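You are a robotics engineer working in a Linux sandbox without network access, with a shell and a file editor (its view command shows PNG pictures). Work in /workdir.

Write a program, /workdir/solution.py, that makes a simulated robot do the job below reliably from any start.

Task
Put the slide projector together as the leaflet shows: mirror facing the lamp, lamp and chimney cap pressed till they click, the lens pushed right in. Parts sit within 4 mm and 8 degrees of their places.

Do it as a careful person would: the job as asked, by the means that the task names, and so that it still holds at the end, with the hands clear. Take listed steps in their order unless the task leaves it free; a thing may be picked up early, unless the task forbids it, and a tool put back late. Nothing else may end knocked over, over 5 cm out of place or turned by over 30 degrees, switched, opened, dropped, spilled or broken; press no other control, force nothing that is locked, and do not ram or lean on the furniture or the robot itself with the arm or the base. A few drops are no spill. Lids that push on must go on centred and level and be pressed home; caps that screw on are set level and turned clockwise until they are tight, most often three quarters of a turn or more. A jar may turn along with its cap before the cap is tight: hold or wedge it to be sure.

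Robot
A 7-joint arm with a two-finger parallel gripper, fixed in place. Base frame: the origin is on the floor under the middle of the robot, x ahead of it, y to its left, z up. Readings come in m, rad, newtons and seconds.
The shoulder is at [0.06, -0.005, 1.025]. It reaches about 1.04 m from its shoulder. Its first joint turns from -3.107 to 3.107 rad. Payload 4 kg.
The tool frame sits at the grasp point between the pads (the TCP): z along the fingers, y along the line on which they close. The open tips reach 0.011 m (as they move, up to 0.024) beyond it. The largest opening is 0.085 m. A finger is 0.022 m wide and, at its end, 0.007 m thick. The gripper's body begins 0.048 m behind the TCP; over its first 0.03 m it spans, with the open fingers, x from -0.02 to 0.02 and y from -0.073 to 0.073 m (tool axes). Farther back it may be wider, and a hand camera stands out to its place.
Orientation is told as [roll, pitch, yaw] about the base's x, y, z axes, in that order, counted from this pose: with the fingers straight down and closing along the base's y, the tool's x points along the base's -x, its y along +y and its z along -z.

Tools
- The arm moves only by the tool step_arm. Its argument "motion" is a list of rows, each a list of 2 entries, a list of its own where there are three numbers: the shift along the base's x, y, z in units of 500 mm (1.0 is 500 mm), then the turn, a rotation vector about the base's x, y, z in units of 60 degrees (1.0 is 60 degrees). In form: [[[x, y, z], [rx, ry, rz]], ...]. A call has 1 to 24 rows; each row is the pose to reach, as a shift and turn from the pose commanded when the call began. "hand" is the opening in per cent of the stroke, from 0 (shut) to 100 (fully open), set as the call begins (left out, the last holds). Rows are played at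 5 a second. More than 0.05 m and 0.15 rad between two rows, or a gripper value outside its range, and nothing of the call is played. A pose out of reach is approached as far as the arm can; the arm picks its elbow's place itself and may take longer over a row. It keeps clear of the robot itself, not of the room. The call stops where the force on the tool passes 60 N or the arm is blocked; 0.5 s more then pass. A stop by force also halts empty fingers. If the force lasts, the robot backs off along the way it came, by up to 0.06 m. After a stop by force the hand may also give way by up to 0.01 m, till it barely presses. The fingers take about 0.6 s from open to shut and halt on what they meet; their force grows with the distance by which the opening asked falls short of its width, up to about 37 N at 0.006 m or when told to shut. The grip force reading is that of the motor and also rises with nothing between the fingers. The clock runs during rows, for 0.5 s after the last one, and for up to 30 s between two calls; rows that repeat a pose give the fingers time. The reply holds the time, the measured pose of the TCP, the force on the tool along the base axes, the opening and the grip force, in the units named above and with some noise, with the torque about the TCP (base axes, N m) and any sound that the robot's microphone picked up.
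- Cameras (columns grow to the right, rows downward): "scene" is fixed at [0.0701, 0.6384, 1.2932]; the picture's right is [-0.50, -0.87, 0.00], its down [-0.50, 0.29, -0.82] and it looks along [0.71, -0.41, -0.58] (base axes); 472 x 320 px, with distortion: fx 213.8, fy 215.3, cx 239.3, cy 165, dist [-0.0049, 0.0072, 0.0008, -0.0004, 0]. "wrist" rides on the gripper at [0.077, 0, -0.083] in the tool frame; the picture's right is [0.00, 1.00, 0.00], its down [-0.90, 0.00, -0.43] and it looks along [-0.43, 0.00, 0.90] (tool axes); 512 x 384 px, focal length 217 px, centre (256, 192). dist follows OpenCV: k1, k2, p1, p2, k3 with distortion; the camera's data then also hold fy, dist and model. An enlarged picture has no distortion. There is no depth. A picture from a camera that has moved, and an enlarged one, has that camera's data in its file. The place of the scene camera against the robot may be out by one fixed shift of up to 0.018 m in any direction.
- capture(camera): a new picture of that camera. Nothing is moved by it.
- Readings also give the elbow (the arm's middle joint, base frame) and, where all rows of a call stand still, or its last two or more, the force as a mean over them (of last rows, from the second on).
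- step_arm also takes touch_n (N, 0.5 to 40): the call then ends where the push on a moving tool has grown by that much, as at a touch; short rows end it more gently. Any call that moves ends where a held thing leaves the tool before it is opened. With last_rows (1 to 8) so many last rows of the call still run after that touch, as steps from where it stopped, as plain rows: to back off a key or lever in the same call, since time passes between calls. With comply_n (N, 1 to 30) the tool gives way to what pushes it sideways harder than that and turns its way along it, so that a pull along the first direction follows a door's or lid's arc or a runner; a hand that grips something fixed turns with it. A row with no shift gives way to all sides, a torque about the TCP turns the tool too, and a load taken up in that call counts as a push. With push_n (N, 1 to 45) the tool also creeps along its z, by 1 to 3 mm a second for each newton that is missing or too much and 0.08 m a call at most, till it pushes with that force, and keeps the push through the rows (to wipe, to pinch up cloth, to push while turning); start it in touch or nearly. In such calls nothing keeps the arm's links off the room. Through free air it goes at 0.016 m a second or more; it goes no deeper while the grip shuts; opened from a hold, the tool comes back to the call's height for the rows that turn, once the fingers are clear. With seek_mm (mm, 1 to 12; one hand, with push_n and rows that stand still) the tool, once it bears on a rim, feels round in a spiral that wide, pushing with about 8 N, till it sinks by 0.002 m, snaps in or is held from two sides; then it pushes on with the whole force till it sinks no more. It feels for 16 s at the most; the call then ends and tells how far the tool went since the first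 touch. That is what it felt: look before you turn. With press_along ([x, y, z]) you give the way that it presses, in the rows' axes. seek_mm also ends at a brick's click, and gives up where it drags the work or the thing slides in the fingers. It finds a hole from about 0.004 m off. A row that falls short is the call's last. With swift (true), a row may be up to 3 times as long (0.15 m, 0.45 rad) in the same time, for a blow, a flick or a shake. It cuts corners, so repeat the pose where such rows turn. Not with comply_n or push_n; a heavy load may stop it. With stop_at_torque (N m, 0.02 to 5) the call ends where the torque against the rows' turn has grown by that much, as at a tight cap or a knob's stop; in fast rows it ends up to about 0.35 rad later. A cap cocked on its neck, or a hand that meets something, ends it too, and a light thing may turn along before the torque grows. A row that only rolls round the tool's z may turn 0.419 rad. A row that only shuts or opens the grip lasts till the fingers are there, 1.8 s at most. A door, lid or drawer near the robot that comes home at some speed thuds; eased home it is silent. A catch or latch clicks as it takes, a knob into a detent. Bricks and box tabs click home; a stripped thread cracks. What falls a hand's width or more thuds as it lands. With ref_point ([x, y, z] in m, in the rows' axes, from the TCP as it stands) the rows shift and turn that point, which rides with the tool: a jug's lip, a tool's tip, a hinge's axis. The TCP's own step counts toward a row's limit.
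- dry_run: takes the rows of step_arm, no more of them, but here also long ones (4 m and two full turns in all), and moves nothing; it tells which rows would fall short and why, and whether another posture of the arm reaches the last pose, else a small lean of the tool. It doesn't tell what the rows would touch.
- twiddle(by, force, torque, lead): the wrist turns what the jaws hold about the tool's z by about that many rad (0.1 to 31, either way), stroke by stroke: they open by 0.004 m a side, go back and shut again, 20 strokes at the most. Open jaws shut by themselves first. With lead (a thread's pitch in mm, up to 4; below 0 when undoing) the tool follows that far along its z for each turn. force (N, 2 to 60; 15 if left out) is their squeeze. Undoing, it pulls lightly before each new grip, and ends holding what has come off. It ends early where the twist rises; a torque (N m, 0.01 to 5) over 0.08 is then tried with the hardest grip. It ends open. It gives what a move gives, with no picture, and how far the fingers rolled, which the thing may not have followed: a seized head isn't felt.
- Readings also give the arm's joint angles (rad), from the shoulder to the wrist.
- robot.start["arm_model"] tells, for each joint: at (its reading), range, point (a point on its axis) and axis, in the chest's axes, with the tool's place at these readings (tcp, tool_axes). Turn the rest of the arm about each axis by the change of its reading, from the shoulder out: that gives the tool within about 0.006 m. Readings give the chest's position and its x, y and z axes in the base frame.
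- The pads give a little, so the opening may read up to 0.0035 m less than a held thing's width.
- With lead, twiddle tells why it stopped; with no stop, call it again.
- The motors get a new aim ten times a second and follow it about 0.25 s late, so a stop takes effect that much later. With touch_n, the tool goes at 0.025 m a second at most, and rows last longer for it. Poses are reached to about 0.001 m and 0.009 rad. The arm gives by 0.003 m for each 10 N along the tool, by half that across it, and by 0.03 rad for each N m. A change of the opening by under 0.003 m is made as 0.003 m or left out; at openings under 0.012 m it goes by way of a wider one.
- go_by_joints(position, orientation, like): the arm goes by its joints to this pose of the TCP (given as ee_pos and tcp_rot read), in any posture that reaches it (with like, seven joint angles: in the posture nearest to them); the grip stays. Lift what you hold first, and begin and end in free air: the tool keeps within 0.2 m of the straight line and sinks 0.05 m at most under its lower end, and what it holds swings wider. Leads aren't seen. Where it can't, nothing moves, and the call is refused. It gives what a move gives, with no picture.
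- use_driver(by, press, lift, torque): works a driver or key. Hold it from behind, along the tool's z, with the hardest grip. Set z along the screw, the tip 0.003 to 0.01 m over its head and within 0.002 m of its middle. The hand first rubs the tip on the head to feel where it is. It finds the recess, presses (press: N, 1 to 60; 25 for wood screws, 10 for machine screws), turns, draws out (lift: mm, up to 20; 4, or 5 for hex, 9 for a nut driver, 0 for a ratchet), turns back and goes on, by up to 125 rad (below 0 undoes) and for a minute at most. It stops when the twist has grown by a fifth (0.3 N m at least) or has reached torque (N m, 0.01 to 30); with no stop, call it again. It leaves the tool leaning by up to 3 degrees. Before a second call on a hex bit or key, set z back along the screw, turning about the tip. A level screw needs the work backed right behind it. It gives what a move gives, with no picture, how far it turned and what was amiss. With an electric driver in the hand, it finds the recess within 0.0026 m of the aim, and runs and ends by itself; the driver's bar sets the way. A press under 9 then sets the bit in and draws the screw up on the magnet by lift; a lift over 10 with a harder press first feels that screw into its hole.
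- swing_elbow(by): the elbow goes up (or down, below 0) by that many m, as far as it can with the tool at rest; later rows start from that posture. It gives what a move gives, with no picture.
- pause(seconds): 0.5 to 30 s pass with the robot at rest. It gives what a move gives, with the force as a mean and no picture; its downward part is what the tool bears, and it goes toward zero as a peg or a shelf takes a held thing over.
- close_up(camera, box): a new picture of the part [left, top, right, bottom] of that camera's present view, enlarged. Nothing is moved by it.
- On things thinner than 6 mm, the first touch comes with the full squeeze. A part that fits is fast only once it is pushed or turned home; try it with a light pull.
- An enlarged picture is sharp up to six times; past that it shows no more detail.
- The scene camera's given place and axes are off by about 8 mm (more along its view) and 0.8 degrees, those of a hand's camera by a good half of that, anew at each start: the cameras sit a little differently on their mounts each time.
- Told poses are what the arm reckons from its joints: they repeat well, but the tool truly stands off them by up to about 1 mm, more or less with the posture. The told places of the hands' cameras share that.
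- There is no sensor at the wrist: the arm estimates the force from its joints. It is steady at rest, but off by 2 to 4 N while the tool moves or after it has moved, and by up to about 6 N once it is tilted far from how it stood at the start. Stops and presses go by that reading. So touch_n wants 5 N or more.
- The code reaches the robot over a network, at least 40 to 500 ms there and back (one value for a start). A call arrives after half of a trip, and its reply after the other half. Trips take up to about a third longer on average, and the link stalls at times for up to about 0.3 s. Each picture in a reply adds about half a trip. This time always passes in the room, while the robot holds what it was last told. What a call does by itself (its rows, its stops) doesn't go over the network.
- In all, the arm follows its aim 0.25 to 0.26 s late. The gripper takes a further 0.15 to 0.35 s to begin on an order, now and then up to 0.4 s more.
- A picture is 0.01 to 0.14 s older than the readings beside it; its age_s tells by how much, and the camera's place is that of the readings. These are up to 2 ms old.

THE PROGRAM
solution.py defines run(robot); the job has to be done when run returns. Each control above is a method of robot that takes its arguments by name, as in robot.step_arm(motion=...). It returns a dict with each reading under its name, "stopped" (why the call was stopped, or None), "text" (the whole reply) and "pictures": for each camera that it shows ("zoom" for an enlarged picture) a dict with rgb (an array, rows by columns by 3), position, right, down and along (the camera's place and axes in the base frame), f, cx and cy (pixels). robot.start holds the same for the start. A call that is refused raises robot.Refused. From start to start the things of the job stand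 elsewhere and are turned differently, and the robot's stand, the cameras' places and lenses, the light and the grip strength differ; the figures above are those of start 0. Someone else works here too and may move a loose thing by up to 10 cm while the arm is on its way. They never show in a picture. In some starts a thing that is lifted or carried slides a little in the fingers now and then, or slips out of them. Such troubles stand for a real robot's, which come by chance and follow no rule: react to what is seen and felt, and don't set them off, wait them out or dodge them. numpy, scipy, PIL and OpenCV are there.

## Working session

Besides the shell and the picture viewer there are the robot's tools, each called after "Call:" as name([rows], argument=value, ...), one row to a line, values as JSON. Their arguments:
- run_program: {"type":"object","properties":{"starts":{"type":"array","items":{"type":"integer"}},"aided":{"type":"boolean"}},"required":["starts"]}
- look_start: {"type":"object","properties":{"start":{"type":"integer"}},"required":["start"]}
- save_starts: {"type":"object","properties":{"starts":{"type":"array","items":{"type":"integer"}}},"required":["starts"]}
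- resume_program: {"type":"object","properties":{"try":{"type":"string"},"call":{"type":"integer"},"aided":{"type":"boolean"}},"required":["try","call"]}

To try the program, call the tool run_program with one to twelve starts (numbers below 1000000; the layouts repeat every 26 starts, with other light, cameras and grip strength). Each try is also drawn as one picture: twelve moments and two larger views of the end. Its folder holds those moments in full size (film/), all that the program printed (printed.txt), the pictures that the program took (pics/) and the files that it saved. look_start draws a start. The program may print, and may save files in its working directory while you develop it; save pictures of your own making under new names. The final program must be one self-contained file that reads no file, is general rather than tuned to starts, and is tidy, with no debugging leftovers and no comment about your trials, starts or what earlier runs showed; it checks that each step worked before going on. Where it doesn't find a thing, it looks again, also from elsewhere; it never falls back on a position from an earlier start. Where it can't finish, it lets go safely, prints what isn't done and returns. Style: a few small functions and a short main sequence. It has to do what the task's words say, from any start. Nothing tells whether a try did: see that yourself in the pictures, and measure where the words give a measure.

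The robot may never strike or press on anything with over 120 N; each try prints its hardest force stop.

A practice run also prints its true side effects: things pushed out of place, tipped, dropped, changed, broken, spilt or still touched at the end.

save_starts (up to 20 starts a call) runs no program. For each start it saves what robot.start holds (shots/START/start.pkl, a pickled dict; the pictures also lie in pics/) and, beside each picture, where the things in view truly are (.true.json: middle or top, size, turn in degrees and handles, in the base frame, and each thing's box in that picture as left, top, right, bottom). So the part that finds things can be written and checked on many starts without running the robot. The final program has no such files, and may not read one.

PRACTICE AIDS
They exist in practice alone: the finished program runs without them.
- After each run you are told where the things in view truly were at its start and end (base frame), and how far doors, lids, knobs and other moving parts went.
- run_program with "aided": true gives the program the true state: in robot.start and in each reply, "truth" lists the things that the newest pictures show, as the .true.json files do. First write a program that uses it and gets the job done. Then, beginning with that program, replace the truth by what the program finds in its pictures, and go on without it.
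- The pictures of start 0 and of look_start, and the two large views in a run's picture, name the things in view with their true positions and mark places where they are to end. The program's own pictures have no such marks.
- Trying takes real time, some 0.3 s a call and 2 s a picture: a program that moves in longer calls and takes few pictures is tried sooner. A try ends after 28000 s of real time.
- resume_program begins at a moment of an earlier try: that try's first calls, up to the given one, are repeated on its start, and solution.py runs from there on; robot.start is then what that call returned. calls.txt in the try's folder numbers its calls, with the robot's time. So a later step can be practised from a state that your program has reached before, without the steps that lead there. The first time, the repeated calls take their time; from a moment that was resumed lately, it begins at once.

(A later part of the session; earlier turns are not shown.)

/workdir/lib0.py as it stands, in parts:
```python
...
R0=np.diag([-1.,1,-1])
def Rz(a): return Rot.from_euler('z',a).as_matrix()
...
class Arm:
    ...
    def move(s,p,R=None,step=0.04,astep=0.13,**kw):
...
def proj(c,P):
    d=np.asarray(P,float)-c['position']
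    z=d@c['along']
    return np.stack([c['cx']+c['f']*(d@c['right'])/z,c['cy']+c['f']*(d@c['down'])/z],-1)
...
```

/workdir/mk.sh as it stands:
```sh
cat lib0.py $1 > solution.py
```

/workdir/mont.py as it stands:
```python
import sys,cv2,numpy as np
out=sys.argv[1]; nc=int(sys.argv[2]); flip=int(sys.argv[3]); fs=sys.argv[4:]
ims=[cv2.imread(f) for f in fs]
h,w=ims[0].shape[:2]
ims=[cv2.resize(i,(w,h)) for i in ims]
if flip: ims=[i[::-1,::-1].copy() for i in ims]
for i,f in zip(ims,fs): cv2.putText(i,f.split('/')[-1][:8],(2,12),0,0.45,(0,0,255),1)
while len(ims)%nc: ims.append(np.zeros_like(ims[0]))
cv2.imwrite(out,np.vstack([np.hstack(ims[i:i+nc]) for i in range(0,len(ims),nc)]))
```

View /workdir/m1.png

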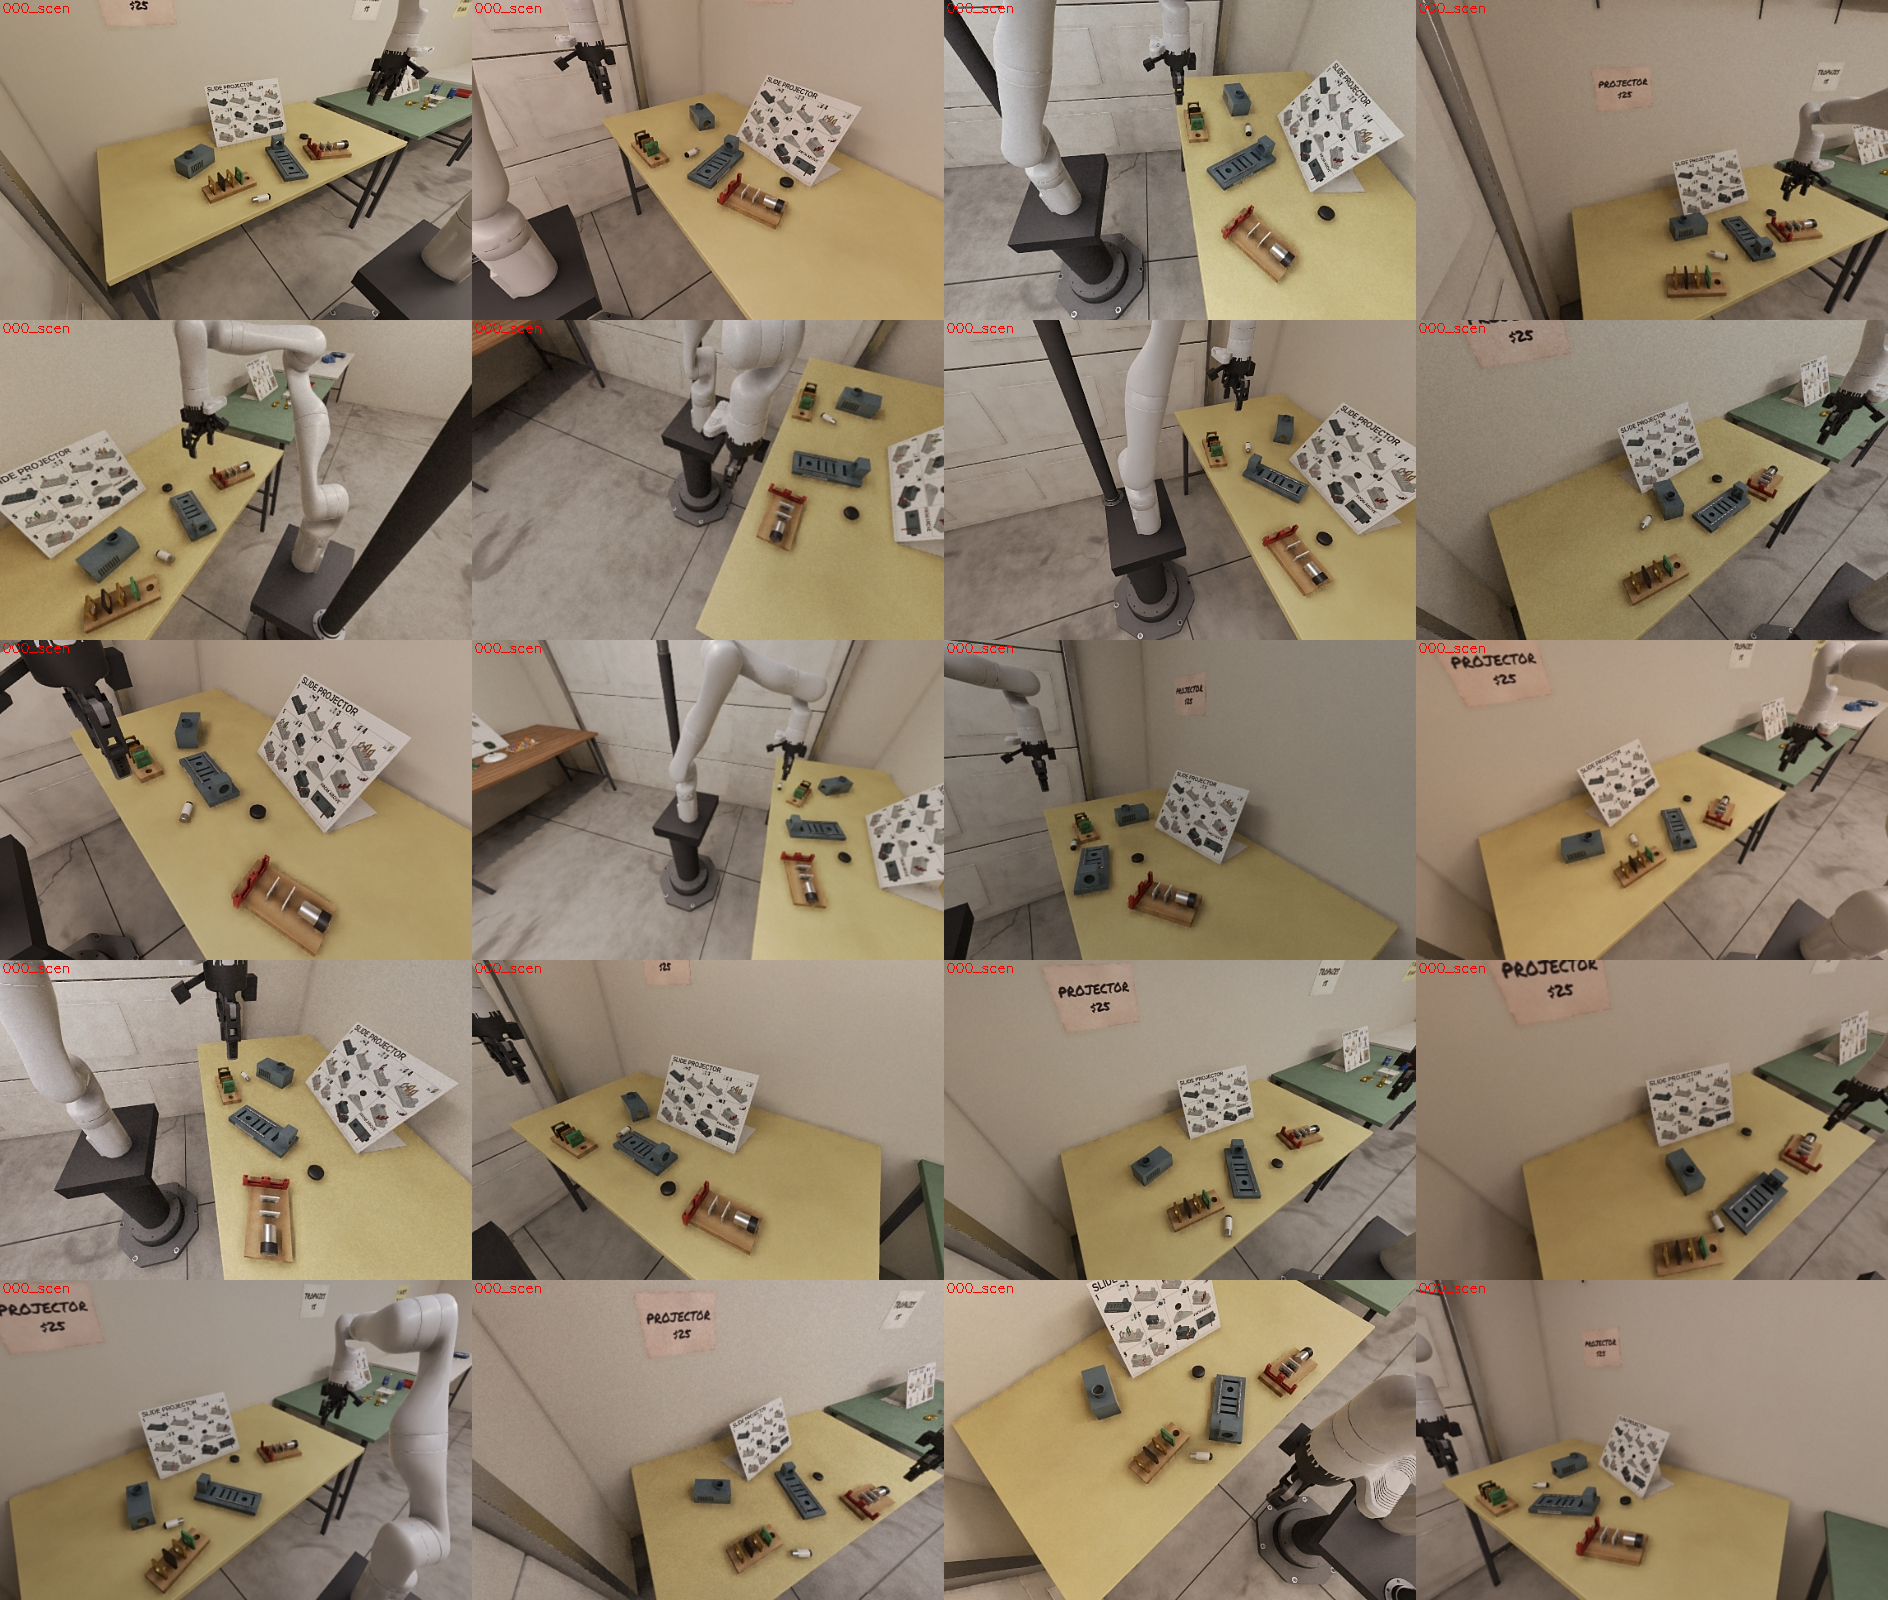

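View /workdir/m2.png

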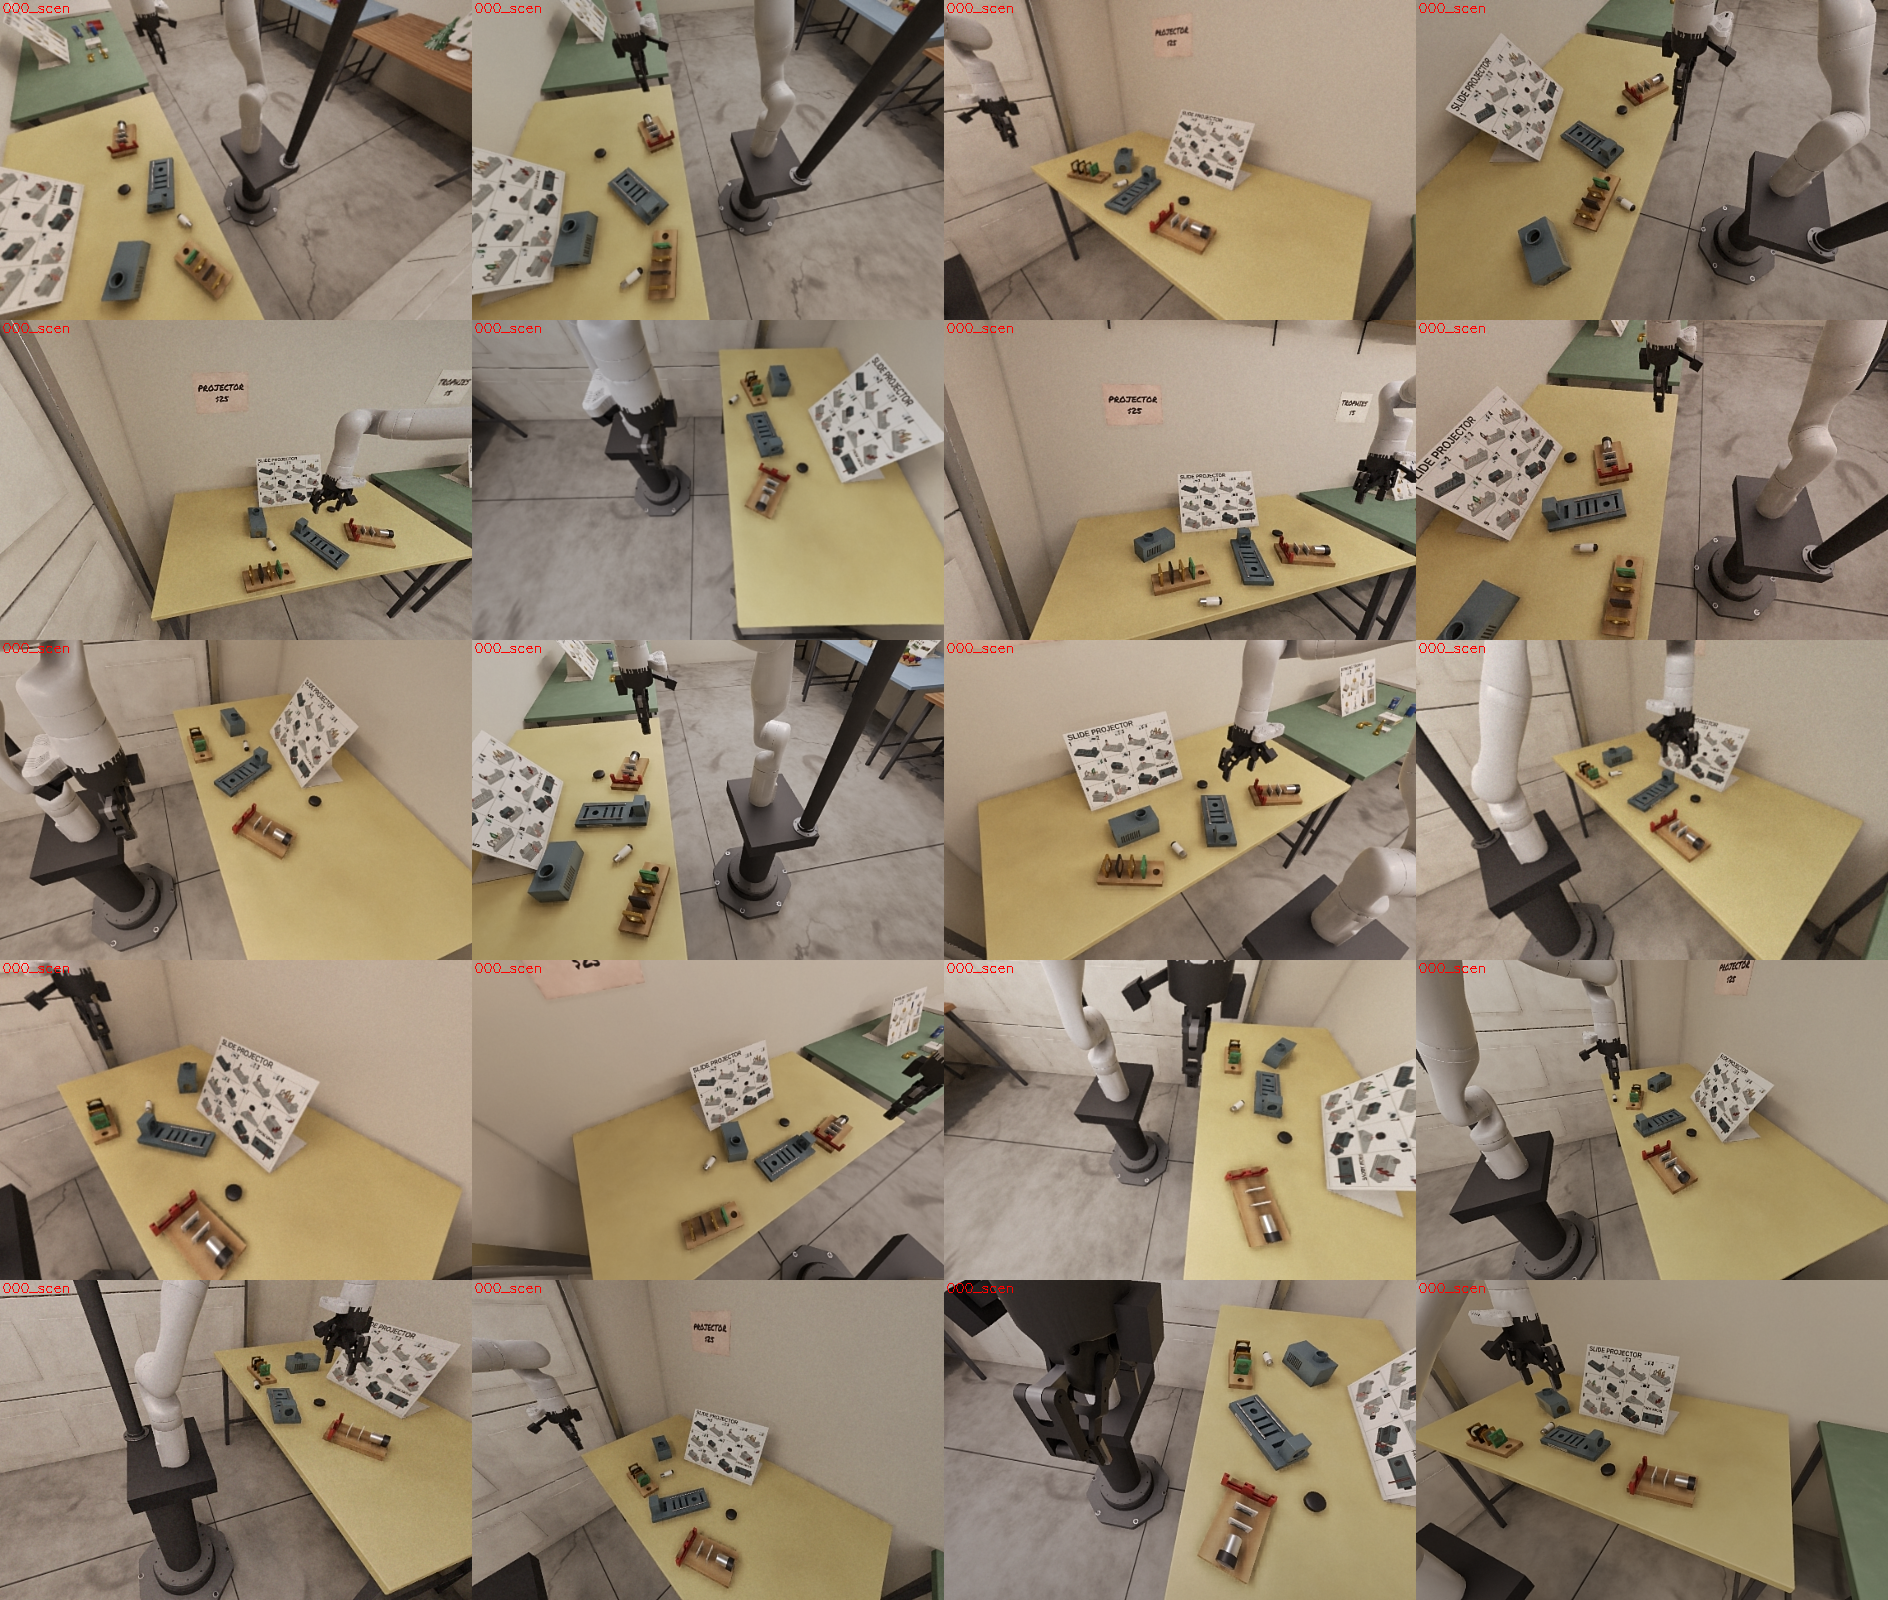

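```bash
cd /workdir; cat > e1.py <<'E'
import time
def show(r,t=''): print(t,r['time_s'],r['stopped'],r['ee_pos'],r['tcp_rot'],r['joint angles'],r['elbow'],r['contact_force'],r['grip_width'])
def run(robot):
    a=Arm(robot)
    for y in (1.5,3.0):
        show(a.move([0.5,0.0,1.0],Rz(y)@R0))
    for p in ([0.6,0,0.95],[0.6,0.3,0.95],[0.6,-0.3,0.95],[0.6,0,0.95]):
        show(a.move(p,Rz(np.pi)@R0),p)
    r=robot.swing_elbow(by=0.3); show(r,'swing'); print(r['text']); a.last=r
    for y in (2,1,0.3,1,2,3,4,5,6,5,4,3.1416):
        show(a.move([0.6,0.0,0.95],Rz(y)@R0),y)
    for x in (0.7,0.74,0.76,0.78,0.80):
        show(a.move([x,0.0,0.88],Rz(np.pi)@R0),x)
    print(a.last['text'])
    print(robot.dry_run(motion=[[[0.2,0,0],[0,0,0]]]))
    show(a.move([0.6,0,1.0],Rz(np.pi)@R0))
    sc=robot.start['pictures']['scene']
    for yaw,h in ((np.radians(-30+180),100),(np.radians(-30+180),10),(np.radians(-30+90),10),(np.radians(-30+90),100)):
        P=np.array([0.45,0.42,1.0])
        show(a.move(P,Rz(yaw)@R0,hand=h))
        robot.pause(seconds=1)
        u,v=proj(sc,P+[0,0,0.1])
        robot.close_up(camera='scene',box=[int(u-100),int(max(0,v-80)),int(u+100),int(max(0,v-80)+135)])
        robot.capture(camera='wrist')
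E
sh mk.sh e1.py
```

```text
(no output)
```

Call:
run_program(starts=[0], aided=true)

```text
start 0: the program ran to its end; ended at 67 s after 42 calls; force stops 0; side effects: none; picture: runs/007_start0/film.png
truly, at the start (base frame, m): projector base middle [0.645, 0.064, 0.782], turned -18.0 degrees; lamp mirror middle [0.624, 0.392, 0.779], turned -90.0 degrees; condenser lens middle [0.624, 0.43, 0.779], turned -90.0 degrees; heat filter middle [0.624, 0.316, 0.779], turned -90.0 degrees; condenser lens middle [0.624, 0.354, 0.779], turned -90.0 degrees; lamp hood middle [0.824, 0.419, 0.785], turned -66.0 degrees; slide carrier middle [0.633, -0.1, 0.773], turned -112.0 degrees; mountain slide middle [0.625, -0.147, 0.769], turned -112.0 degrees; mountain slide middle [0.611, -0.182, 0.769], turned -112.0 degrees; projection lens middle [0.589, -0.235, 0.781], turned -112.0 degrees; projector lamp middle [0.506, 0.29, 0.753], turned 167.0 degrees; chimney cap middle [0.776, -0.181, 0.751], turned 47.0 degrees; slide block middle [0.614, -0.174, 0.754], turned -112.0 degrees
truly, at the end (base frame, m): projector base middle [0.645, 0.064, 0.782], turned -18.0 degrees; lamp mirror middle [0.624, 0.392, 0.779], turned -90.0 degrees; condenser lens middle [0.624, 0.43, 0.779], turned -90.0 degrees; heat filter middle [0.624, 0.316, 0.779], turned -90.0 degrees; condenser lens middle [0.624, 0.354, 0.779], turned -90.0 degrees; lamp hood middle [0.824, 0.419, 0.785], turned -66.0 degrees; slide carrier middle [0.633, -0.1, 0.773], turned -112.0 degrees; mountain slide middle [0.625, -0.147, 0.769], turned -112.0 degrees; mountain slide middle [0.611, -0.182, 0.769], turned -112.0 degrees; projection lens middle [0.589, -0.235, 0.781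], turned -112.0 degrees; projector lamp middle [0.506, 0.29, 0.753], turned 167.0 degrees; chimney cap middle [0.776, -0.181, 0.751], turned 47.0 degrees; optics block middle [0.624, 0.358, 0.75], turned -90.0 degrees
, 0.779], 'size': [0.008, 0.05, 0.071], 'yaw': -90.0, 'tilt': 0, 'foot_top_z': [0.744, 0.815]}, {'name': 'condenser lens', 'centre': [0.624, 0.354, 0.779], 'size': [0.008, 0.05, 0.071], 'yaw': -90.0, 'tilt': 0, 'foot_top_z': [0.744, 0.815]}, {'name': 'lamp hood', 'centre': [0.824, 0.419, 0.785], 'size': [0.159, 0.08, 0.09], 'yaw': -66.0, 'tilt': 0, 'foot_top_z': [0.74, 0.83]}, {'name': 'slide carrier', 'centre': [0.633, -0.1, 0.773], 'size': [0.012, 0.126, 0.058], 'yaw': -112.0, 'tilt': 0, 'foot_top_z': [0.744, 0.802]}, {'name': 'mountain slide', 'centre': [0.625, -0.147, 0.769], 'size': [0.003, 0.05, 0.05], 'yaw': -112.0, 'tilt': 1, 'foot_top_z': [0.744, 0.794]}, {'name': 'mountain slide', 'centre': [0.611, -0.182, 0.769], 'size': [0.003, 0.05, 0.05], 'yaw': -112.0, 'tilt': 1, 'foot_top_z': [0.744, 0.794]}, {'name': 'projection lens', 'centre': [0.589, -0.235, 0.781], 'size': [0.058, 0.04, 0.04], 'yaw': -112.0, 'tilt': 0, 'foot_top_z': [0.761, 0.801]}, {'name': 'projector lamp', 'centre': [0.506, 0.29, 0.753], 'size': [0.025, 0.025, 0.071], 'yaw': 167.0, 'tilt': 90, 'foot_top_z': [0.735, 0.77]}, {'name': 'chimney cap', 'centre': [0.776, -0.181, 0.751], 'size': [0.048, 0.048, 0.023], 'yaw': 47.0, 'tilt': 0, 'foot_top_z': [0.74, 0.763]}, {'name': 'projector leaflet', 'centre': [0.995, 0.05, 0.873], 'size': [0.42, 0.193, 0.265], 'yaw': -96.0, 'tilt': 0, 'foot_top_z': [0.74, 1.005]}, {'name': 'slide block', 'centre': [0.614, -0.174, 0.754], 'size': [0.2, 0.11, 0.028], 'yaw': -112.0, 'tilt': 0, 'foot_top_z': [0.74, 0.768]}, {'name': 'optics block', 'centre': [0.624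, 0.358, 0.75], 'size': [0.2, 0.08, 0.02], 'yaw': -90.0, 'tilt': 0, 'foot_top_z': [0.74, 0.76]}], 'pictures': {}}
 49.4 None [0.6006, 0.0002, 0.9995] [-0.002, 0.004, -3.136] [-0.115, 0.599, -0.208, 1.192, 0.117, 1.36, -0.077] [0.2941, -0.0319, 1.3729] [-2.6, 0.6, -0.2] 0.0853
 52.5 None [0.4498, 0.4202, 0.9996] [0.003, 0.002, 2.614] [0.752, 0.682, -0.148, 1.035, 0.096, 1.435, -1.407] [0.257, 0.1769, 1.3519] [-1.8, 0.7, 0.5] 0.0853
 56.5 None [0.4495, 0.4204, 0.9999] [0.002, -0.007, 2.614] [0.747, 0.682, -0.15, 1.033, 0.089, 1.435, -1.403] [0.258, 0.1761, 1.3521] [-2.1, -0.1, -0.4] 0.0081
 61.5 None [0.4506, 0.4201, 1.0009] [-0.003, 0.007, 1.053] [0.925, 0.677, 0.22, 1.037, -0.133, 1.447, -2.824] [0.2241, 0.2081, 1.3521] [-3.6, -0.9, 0.2] 0.0081
 64.8 None [0.4497, 0.4188, 0.9996] [-0.003, -0.004, 1.047] [0.927, 0.667, 0.22, 1.058, -0.134, 1.426, -2.827] [0.221, 0.206, 1.3542] [-1.9, 0.2, 0.6] 0.0849
```

```bash
cd /workdir; cut -c1-420 runs/007_start0/printed.txt | head -48; d=runs/007_start0/pics; python mont.py m1.png 4 0 $d/*zoom.png $(ls $d/*wrist.png | tail -4)
```

```text
 3.0 None [0.5001, -0.0002, 0.9998] [0.002, -0.004, 1.503] [0.059, 0.353, 0.093, 1.576, -0.038, 1.215, -1.599] [0.206, 0.0029, 1.419] [-1.7, 0.3, 2.0] 0.0853
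 5.9 None [0.4999, -0.0, 1.0003] [0.0, 0.004, 3.0] [-0.138, 0.361, -0.192, 1.573, 0.073, 1.211, -0.208] [0.2049, -0.026, 1.4191] [-2.3, -1.8, -1.5] 0.0853
[0.6, 0, 0.95] 7.1 None [0.6002, 0.001, 0.9502] [0.0, -0.007, 3.14] [-0.122, 0.641, -0.222, 1.283, 0.138, 1.239, -0.105] [0.3079, -0.036, 1.3631] [-2.3, 0.1, -1.3] 0.0853
[0.6, 0.3, 0.95] 9.3 None [0.6003, 0.2989, 0.9493] [0.003, 0.004, 3.138] [0.429, 0.829, -0.19, 0.918, 0.147, 1.403, -0.586] [0.3441, 0.1239, 1.31] [-3.7, -0.6, -0.2] 0.0853
[0.6, -0.3, 0.95] 12.9 None [0.5988, -0.3002, 0.9505] [-0.005, 0.005, 3.142] [-0.583, 0.824, -0.169, 0.922, 0.119, 1.401, 0.447] [0.3141, -0.174, 1.3109] [-2.3, 0.4, 0.2] 0.0853
[0.6, 0, 0.95] 15.0 None [0.6004, 0.0003, 0.9499] [0.007, -0.003, 3.14] [-0.112, 0.637, -0.208, 1.288, 0.138, 1.234, -0.103] [0.307, -0.0331, 1.3641] [-2.2, -0.5, -1.0] 0.0853
swing 15.9 None [0.6007, 0.0009, 0.9502] [0.003, -0.002, 3.142] [-0.115, 0.637, -0.209, 1.288, 0.134, 1.232, -0.099] [0.307, -0.0338, 1.364] [-2.1, 0.1, -0.8] 0.0853
time_s: 15.9
ee_pos: [0.6007, 0.0009, 0.9502]
tcp_rot: [0.003, -0.002, 3.142]
contact_force: [-2.1, 0.1, -0.8]
torque: [-0.05, -0.23, -0.11]
grip_width: 0.0853
grasp_force: 0.1
joint angles: [-0.115, 0.637, -0.209, 1.288, 0.134, 1.232, -0.099]
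elbow: [0.307, -0.0338, 1.364]
out of reach, approached as far as the arm can: row 1
chest position: [0.0, 0.0, 1.0247]
chest axes: [[1.0, 0.0, 0.0], [0.0, 1.0, 0.0], [0.0, 0.0, 1.0]]
2 18.3 None [0.6001, -0.0006, 0.95] [-0.002, -0.004, 1.997] [0.038, 0.62, 0.077, 1.302, -0.051, 1.222, -1.101] [0.3048, 0.0042, 1.367] [-3.2, 0.0, 0.3] 0.0853
1 20.5 None [0.5997, -0.0001, 0.9496] [0.0, 0.002, 1.005] [0.168, 0.627, 0.302, 1.311, -0.183, 1.232, -1.997] [0.3061, 0.036, 1.365] [-1.9, 1.2, 0.6] 0.0853
0.3 22.2 None [0.6, -0.0, 0.9502] [-0.004, 0.0, 0.297] [0.265, 0.644, 0.48, 1.314, -0.293, 1.251, -2.621] [0.308, 0.061, 1.36] [-2.7, 0.4, -0.1] 0.0853
1 24.0 None [0.6001, 0.0004, 0.95] [0.001, 0.004, 1.004] [0.175, 0.628, 0.314, 1.307, -0.19, 1.237, -1.993] [0.306, 0.038, 1.3639] [-3.1, -0.7, 0.0] 0.0853
2 26.2 None [0.6003, -0.0003, 0.9499] [0.005, -0.004, 2.004] [0.04, 0.625, 0.079, 1.293, -0.049, 1.232, -1.098] [0.306, 0.005, 1.366] [-3.5, 0.0, -0.2] 0.0853
3 28.4 None [0.5998, -0.0004, 0.9497] [0.0, 0.0, 2.997] [-0.105, 0.63, -0.182, 1.297, 0.113, 1.223, -0.227] [0.3051, -0.0309, 1.3651] [-2.8, 0.6, -0.4] 0.0853
4 30.5 None [0.6, -0.0, 0.9498] [-0.002, -0.002, -2.281] [-0.225, 0.663, -0.414, 1.285, 0.265, 1.25, 0.667] [0.309, -0.0629, 1.3579] [-4.8, 0.4, 0.2] 0.0853
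5 32.7 None [0.5998, 0.0009, 0.9504] [0.001, 0.005, -1.286] [-0.354, 0.716, -0.672, 1.283, 0.435, 1.286, 1.539] [0.314, -0.1009, 1.3449] [-2.3, 0.3, 0.3] 0.0853
6 34.9 None [0.5997, -0.0005, 0.9502] [0.0, 0.0, -0.279] [-0.443, 0.787, -0.895, 1.278, 0.602, 1.349, 2.435] [0.3232, -0.1331, 1.325] [-3.3, 0.0, 0.9] 0.0853
5 37.1 None [0.6006, 0.0006, 0.95] [-0.005, 0.0, -1.288] [-0.344, 0.721, -0.665, 1.272, 0.436, 1.297, 1.538] [0.3159, -0.099, 1.3439] [-3.3, 1.1, -0.4] 0.0853
4 39.2 None [0.5995, -0.0006, 0.95] [0.002, -0.005, -2.29] [-0.223, 0.661, -0.41, 1.288, 0.265, 1.248, 0.658] [0.3089, -0.063, 1.359] [-2.8, -0.5, 0.2] 0.0853
3.1416 41.2 None [0.6006, 0.0006, 0.9499] [0.0, 0.003, -3.138] [-0.112, 0.632, -0.197, 1.297, 0.124, 1.22, -0.087] [0.305, -0.0329, 1.3649] [-2.6, 1.5, 1.2] 0.0853
0.7 42.6 None [0.7001, 0.0001, 0.8796] [0.0, 0.002, -3.137] [-0.075, 0.942, -0.192, 0.915, 0.162, 1.295, -0.077] [0.3981, -0.031, 1.273] [-3.1, 0.3, 1.5] 0.0853
0.74 43.6 None [0.7394, -0.0003, 0.8801] [0.0, -0.002, 3.141] [-0.051, 1.075, -0.178, 0.623, 0.159, 1.454, -0.054] [0.4292, -0.0239, 1.226] [-5.5, 2.0, 0.0] 0.0853
0.76 44.4 None [0.7601, 0.0002, 0.8808] [0.002, 0.0, 3.141] [-0.031, 1.168, -0.169, 0.412, 0.157, 1.567, -0.037] [0.4461, -0.0171, 1.1911] [-4.9, 0.1, -0.4] 0.0853
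0.78 45.5 None [0.7782, -0.0004, 0.8793] [0.002, 0.005, 3.138] [-0.003, 1.337, -0.154, 0.026, 0.154, 1.773, -0.005] [0.4691, -0.0069, 1.1232] [-2.9, -0.7, -1.4] 0.0853
0.8 46.3 None [0.7782, -0.0003, 0.8795] [0.0, 0.005, 3.138] [-0.003, 1.337, -0.154, 0.026, 0.154, 1.773, -0.005] [0.4691, -0.0069, 1.1232] [-2.9, -0.7, -1.2] 0.0853
time_s: 46.3
ee_pos: [0.7782, -0.0003, 0.8795]
tcp_rot: [0.0, 0.005, 3.138]
contact_force: [-2.9, -0.7, -1.2]
torque: [-0.05, -0.3, 0.01]
grip_width: 0.0853
grasp_force: 0.1
joint angles: [-0.003, 1.337, -0.154, 0.026, 0.154, 1.773, -0.005]
elbow: [0.4691, -0.0069, 1.1232]
out of reach, approached as far as the arm can: row 1 (row 1: joint 4 at its end (1 is at the shoulder); short by 0.023 m and 0.017 rad)
joints allow a turn about the tool's z of: [2.967, -2.967]
chest position: [0.0, 0.0, 1.0247]
```

View /workdir/m1.png

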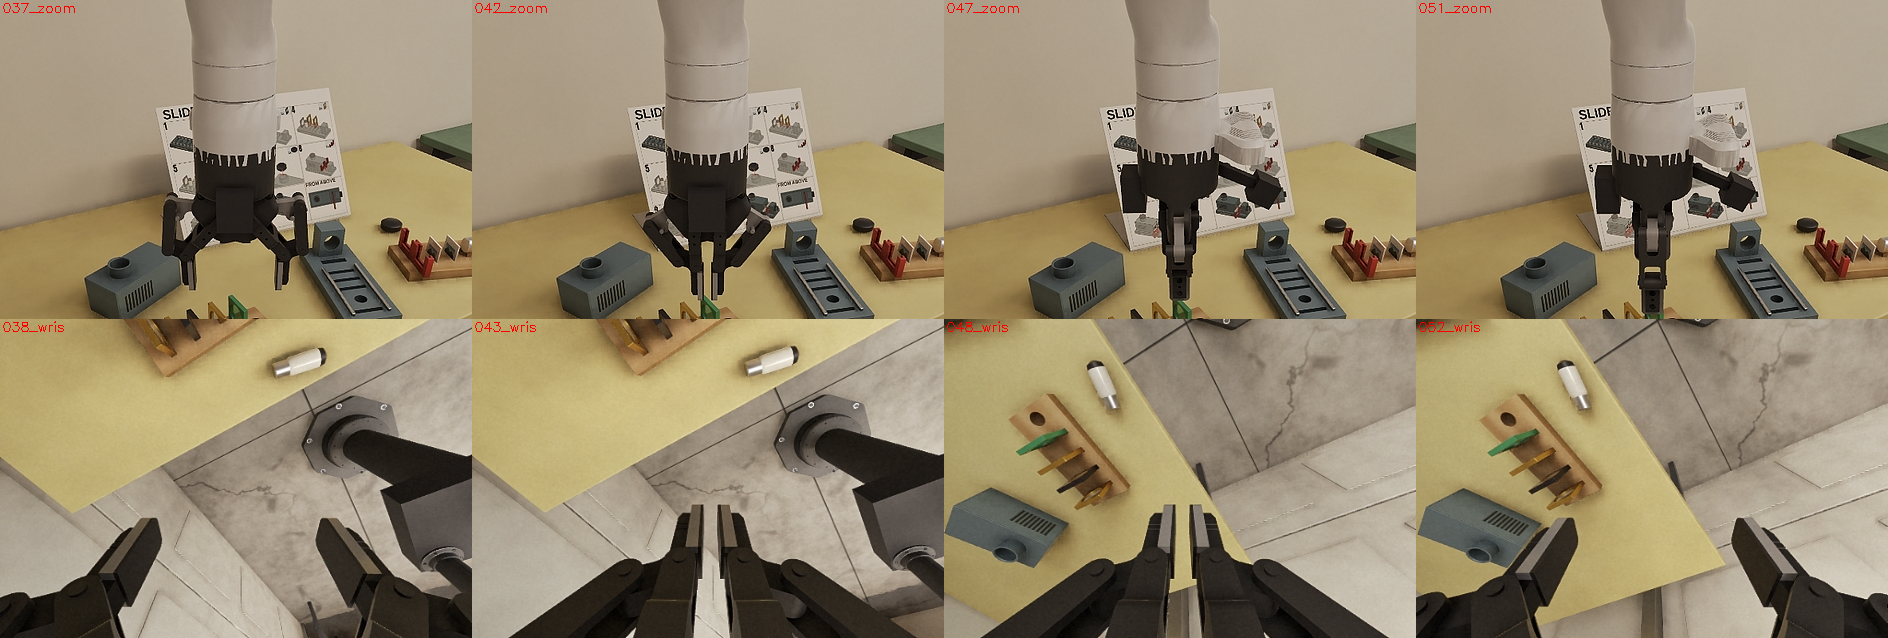

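```bash
cd /workdir; cat > lib0.py <<'E'
import numpy as np, pickle
from scipy.spatial.transform import Rotation as Rot
R0=np.diag([-1.,1,-1])
def Rz(a): return Rot.from_euler('z',a).as_matrix()
def Ry(a): return Rot.from_euler('y',a).as_matrix()
def Rx(a): return Rot.from_euler('x',a).as_matrix()
def rv(v): return Rot.from_rotvec(v).as_matrix()
def pose(r): return np.array(r['ee_pos']), Rot.from_euler('xyz',r['tcp_rot']).as_matrix()@R0
def rpy(R): return Rot.from_matrix(R@R0.T).as_euler('xyz')
def swing(R):
    z=R[:,2]; ax=np.cross([0,0,-1],z); s=np.linalg.norm(ax)
    v=ax/max(s,1e-9)*np.arctan2(s,-z[2])
    M=rv(-v)@R@R0.T
    return v,np.arctan2(M[1,0],M[0,0])
def near(a,b): return b+(a-b+np.pi)%(2*np.pi)-np.pi
def az(p,R):
    w=p-0.31*R[:,2]; return np.arctan2(w[1],w[0]-0.06)
CT=np.array([[0,1,0],[-0.9024,0,-0.4307],[-0.4307,0,0.9024]]).T
CP=np.array([0.077,0,-0.083])
def show(r,t=''): print(t,r['time_s'],r['stopped'],r['ee_pos'],r['tcp_rot'],r['joint angles'],r['contact_force'],r['grip_width'],r['grasp_force'])
class Arm:
    def __init__(s,robot):
        s.r=robot; s.last=robot.start; s.shots=[]
    def move(s,p,R=None,step=0.04,astep=0.14,**kw):
        p=np.array(p,float)
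        if R is None: R=pose(s.last)[1]
        while True:
            p0,Rr=pose(s.last)
            v0,y0=swing(Rr); v1,y1=swing(R)
            y0=near(y0,s.last['joint angles'][6]+az(p0,Rr)+np.pi)
            y1n=near(y1,y0); y1=near(y1,az(p,R)+np.pi)
            if abs(y1n-y0)<0.3: y1=y1n
            d=p-p0
            n=max(1,int(np.ceil(max(np.linalg.norm(d)/step,(np.linalg.norm(v1-v0)+abs(y1-y0))/astep))))
            m=min(n,24); rows=[]
            for i in range(1,m+1):
                t=i/n; Ri=rv(v0+(v1-v0)*t)@Rz(y0+(y1-y0)*t)@R0
                w=Rot.from_matrix(Ri@Rr.T).as_rotvec()
                if np.linalg.norm(w)>3.0: m=i-1; break
                rows.append([list(d*t/0.5),list(w/(np.pi/3))])
            s.last=s.r.step_arm(motion=rows,**kw)
            if s.last['stopped'] or m==n or 'out of reach' in s.last['text']: return s.last
    def camera(s):
        p,R=pose(s.last); C=R@CT
        return dict(position=p+R@CP,right=C[:,0],down=C[:,1],along=C[:,2],f=216.7,cx=256,cy=192)
    def zoom(s,pts,tag=''):
        uv=proj(s.camera(),pts); lo=uv.min(0)-8; hi=uv.max(0)+8
        h=np.clip(max((hi-lo)[1],(hi-lo)[0]*0.75)/2,32,192); u,v=(lo+hi)/2
        u=np.clip(u,h*4/3,512-h*4/3); v=np.clip(v,h,384-h)
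        r=s.r.close_up(camera='wrist',box=[int(u-h*4/3),int(v-h),int(u+h*4/3),int(v+h)])
        s.shots.append(dict(tag=tag,pic=r['pictures']['zoom'],last={k:v for k,v in s.last.items() if k!='pictures'},truth=r.get('truth')))
    def full(s,tag=''):
        r=s.r.capture(camera='wrist')
        s.shots.append(dict(tag=tag,pic=r['pictures']['wrist'],last={k:v for k,v in s.last.items() if k!='pictures'},truth=r.get('truth')))
    def save(s): pickle.dump(s.shots,open('shots.pkl','wb'))
def proj(c,P):
    d=np.asarray(P,float)-c['position']
    z=d@c['along']
    return np.stack([c['cx']+c['f']*(d@c['right'])/z,c['cy']+c['f']*(d@c['down'])/z],-1)
def corners(t):
    s=np.array(t['size'])
    if t['tilt']>45: s=np.array([0.08,0.08,0.025])
    g=np.array([[a,b,c] for a in(-.5,.5) for b in(-.5,.5) for c in(-.5,.5)])*s
    return g@Rz(np.radians(t['yaw'])).T+t['centre']
E
cat > e1.py <<'E'
def run(robot):
    a=Arm(robot)
    T={t['name']:t for t in robot.start['truth']}
    a.move([0.5,0,1.05],Rz(np.pi)@R0); a.full('all')
    T.update({t['name']:t for t in a.shots[-1]['truth']})
    a.move([0.5,0.3,1.05],Rz(np.pi)@R0); a.full('all')
    T.update({t['name']:t for t in a.shots[-1]['truth']})
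    for name,extra in (('projector base',[]),('optics block',['heat filter','condenser lens']),('slide block',['slide carrier','projection lens']),('projector lamp',[]),('chimney cap',[]),('lamp hood',[])):
        t=T[name]; pts=np.vstack([corners(T[n]) for n in [name]+extra]); c=np.array(t['centre'])
        ph=np.arctan2(c[1],c[0]-0.06); far=name=='lamp hood'
        views=[(y,s) for y in (0.4,1.6,3.14,4.6,5.8) for s in (-0.13,0.13)]+[(2.3,0),(4.0,0)]
        for y,s in sorted(views):
            R=Rz(ph+y)@R0
            if far: R=rv(0.55*np.array([np.sin(ph),-np.cos(ph),0]))@R
            dist=0.13 if name in('projector lamp','chimney cap') else 0.15
            p=c-R@np.array([0.065,s*(0.6 if far else 1),dist])
            r=a.move(p,R); a.last=robot.pause(seconds=0.5)
            if 'out of reach' in r['text']: print('short',name,y,s)
            a.zoom(pts,name)
    a.save()
E
sh mk.sh e1.py
```

```text
(no output)
```

Call:
run_program(starts=[13], aided=true)

```text
start 13: the program ran to its end; ended at 348 s after 227 calls; force stops 0; side effects: none; picture: runs/008_start13/film.png
truly, at the start (base frame, m): projector base middle [0.585, 0.061, 0.782], turned -92.0 degrees; lamp mirror middle [0.462, 0.38, 0.779], turned -88.0 degrees; condenser lens middle [0.461, 0.418, 0.779], turned -88.0 degrees; heat filter middle [0.465, 0.304, 0.779], turned -88.0 degrees; condenser lens middle [0.464, 0.342, 0.779], turned -88.0 degrees; lamp hood middle [0.763, 0.326, 0.785], turned -112.0 degrees; slide carrier middle [0.507, -0.249, 0.773], turned -84.0 degrees; mountain slide middle [0.523, -0.293, 0.769], turned -84.0 degrees; mountain slide middle [0.527, -0.331, 0.769], turned -84.0 degrees; projection lens middle [0.533, -0.388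, 0.781], turned -84.0 degrees; projector lamp middle [0.617, 0.228, 0.753], turned -83.0 degrees; chimney cap middle [0.51, -0.132, 0.751], turned 87.0 degrees; optics block middle [0.463, 0.346, 0.75], turned -88.0 degrees
truly, at the end (base frame, m): projector base middle [0.585, 0.061, 0.782], turned -92.0 degrees; lamp mirror middle [0.462, 0.38, 0.779], turned -88.0 degrees; condenser lens middle [0.461, 0.418, 0.779], turned -88.0 degrees; heat filter middle [0.465, 0.304, 0.779], turned -88.0 degrees; condenser lens middle [0.464, 0.342, 0.779], turned -88.0 degrees; lamp hood middle [0.763, 0.326, 0.785], turned -112.0 degrees; slide carrier middle [0.507, -0.249, 0.773], turned -84.0 degrees; mountain slide middle [0.523, -0.293, 0.769], turned -84.0 degrees; mountain slide middle [0.527, -0.331, 0.769], turned -84.0 degrees; projection lens middle [0.533, -0.388, 0.781], turned -84.0 degrees; projector lamp middle [0.617, 0.228, 0.753], turned -83.0 degrees; chimney cap middle [0.51, -0.132, 0.751], turned 87.0 degrees; projector leaflet middle [0.864, -0.02, 0.873], turned -91.0 degrees; optics block middle [0.463, 0.346, 0.75], turned -88.0 degrees
short projector lamp 1.6 0.13
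short projector lamp 4.6 -0.13
short projector lamp 5.8 -0.13
```

```bash
cd /workdir; ls runs/008_start13; d=runs/008_start13/pics; ls $d/*zoom.png | head -12 | xargs python mont.py m1.png 4 0; ls $d/*zoom.png | tail -n +25 | head -12| xargs python mont.py m2.png 4 0
```

```text
calls.txt
film
film.png
pics
printed.txt
shots.pkl
solution.py
```

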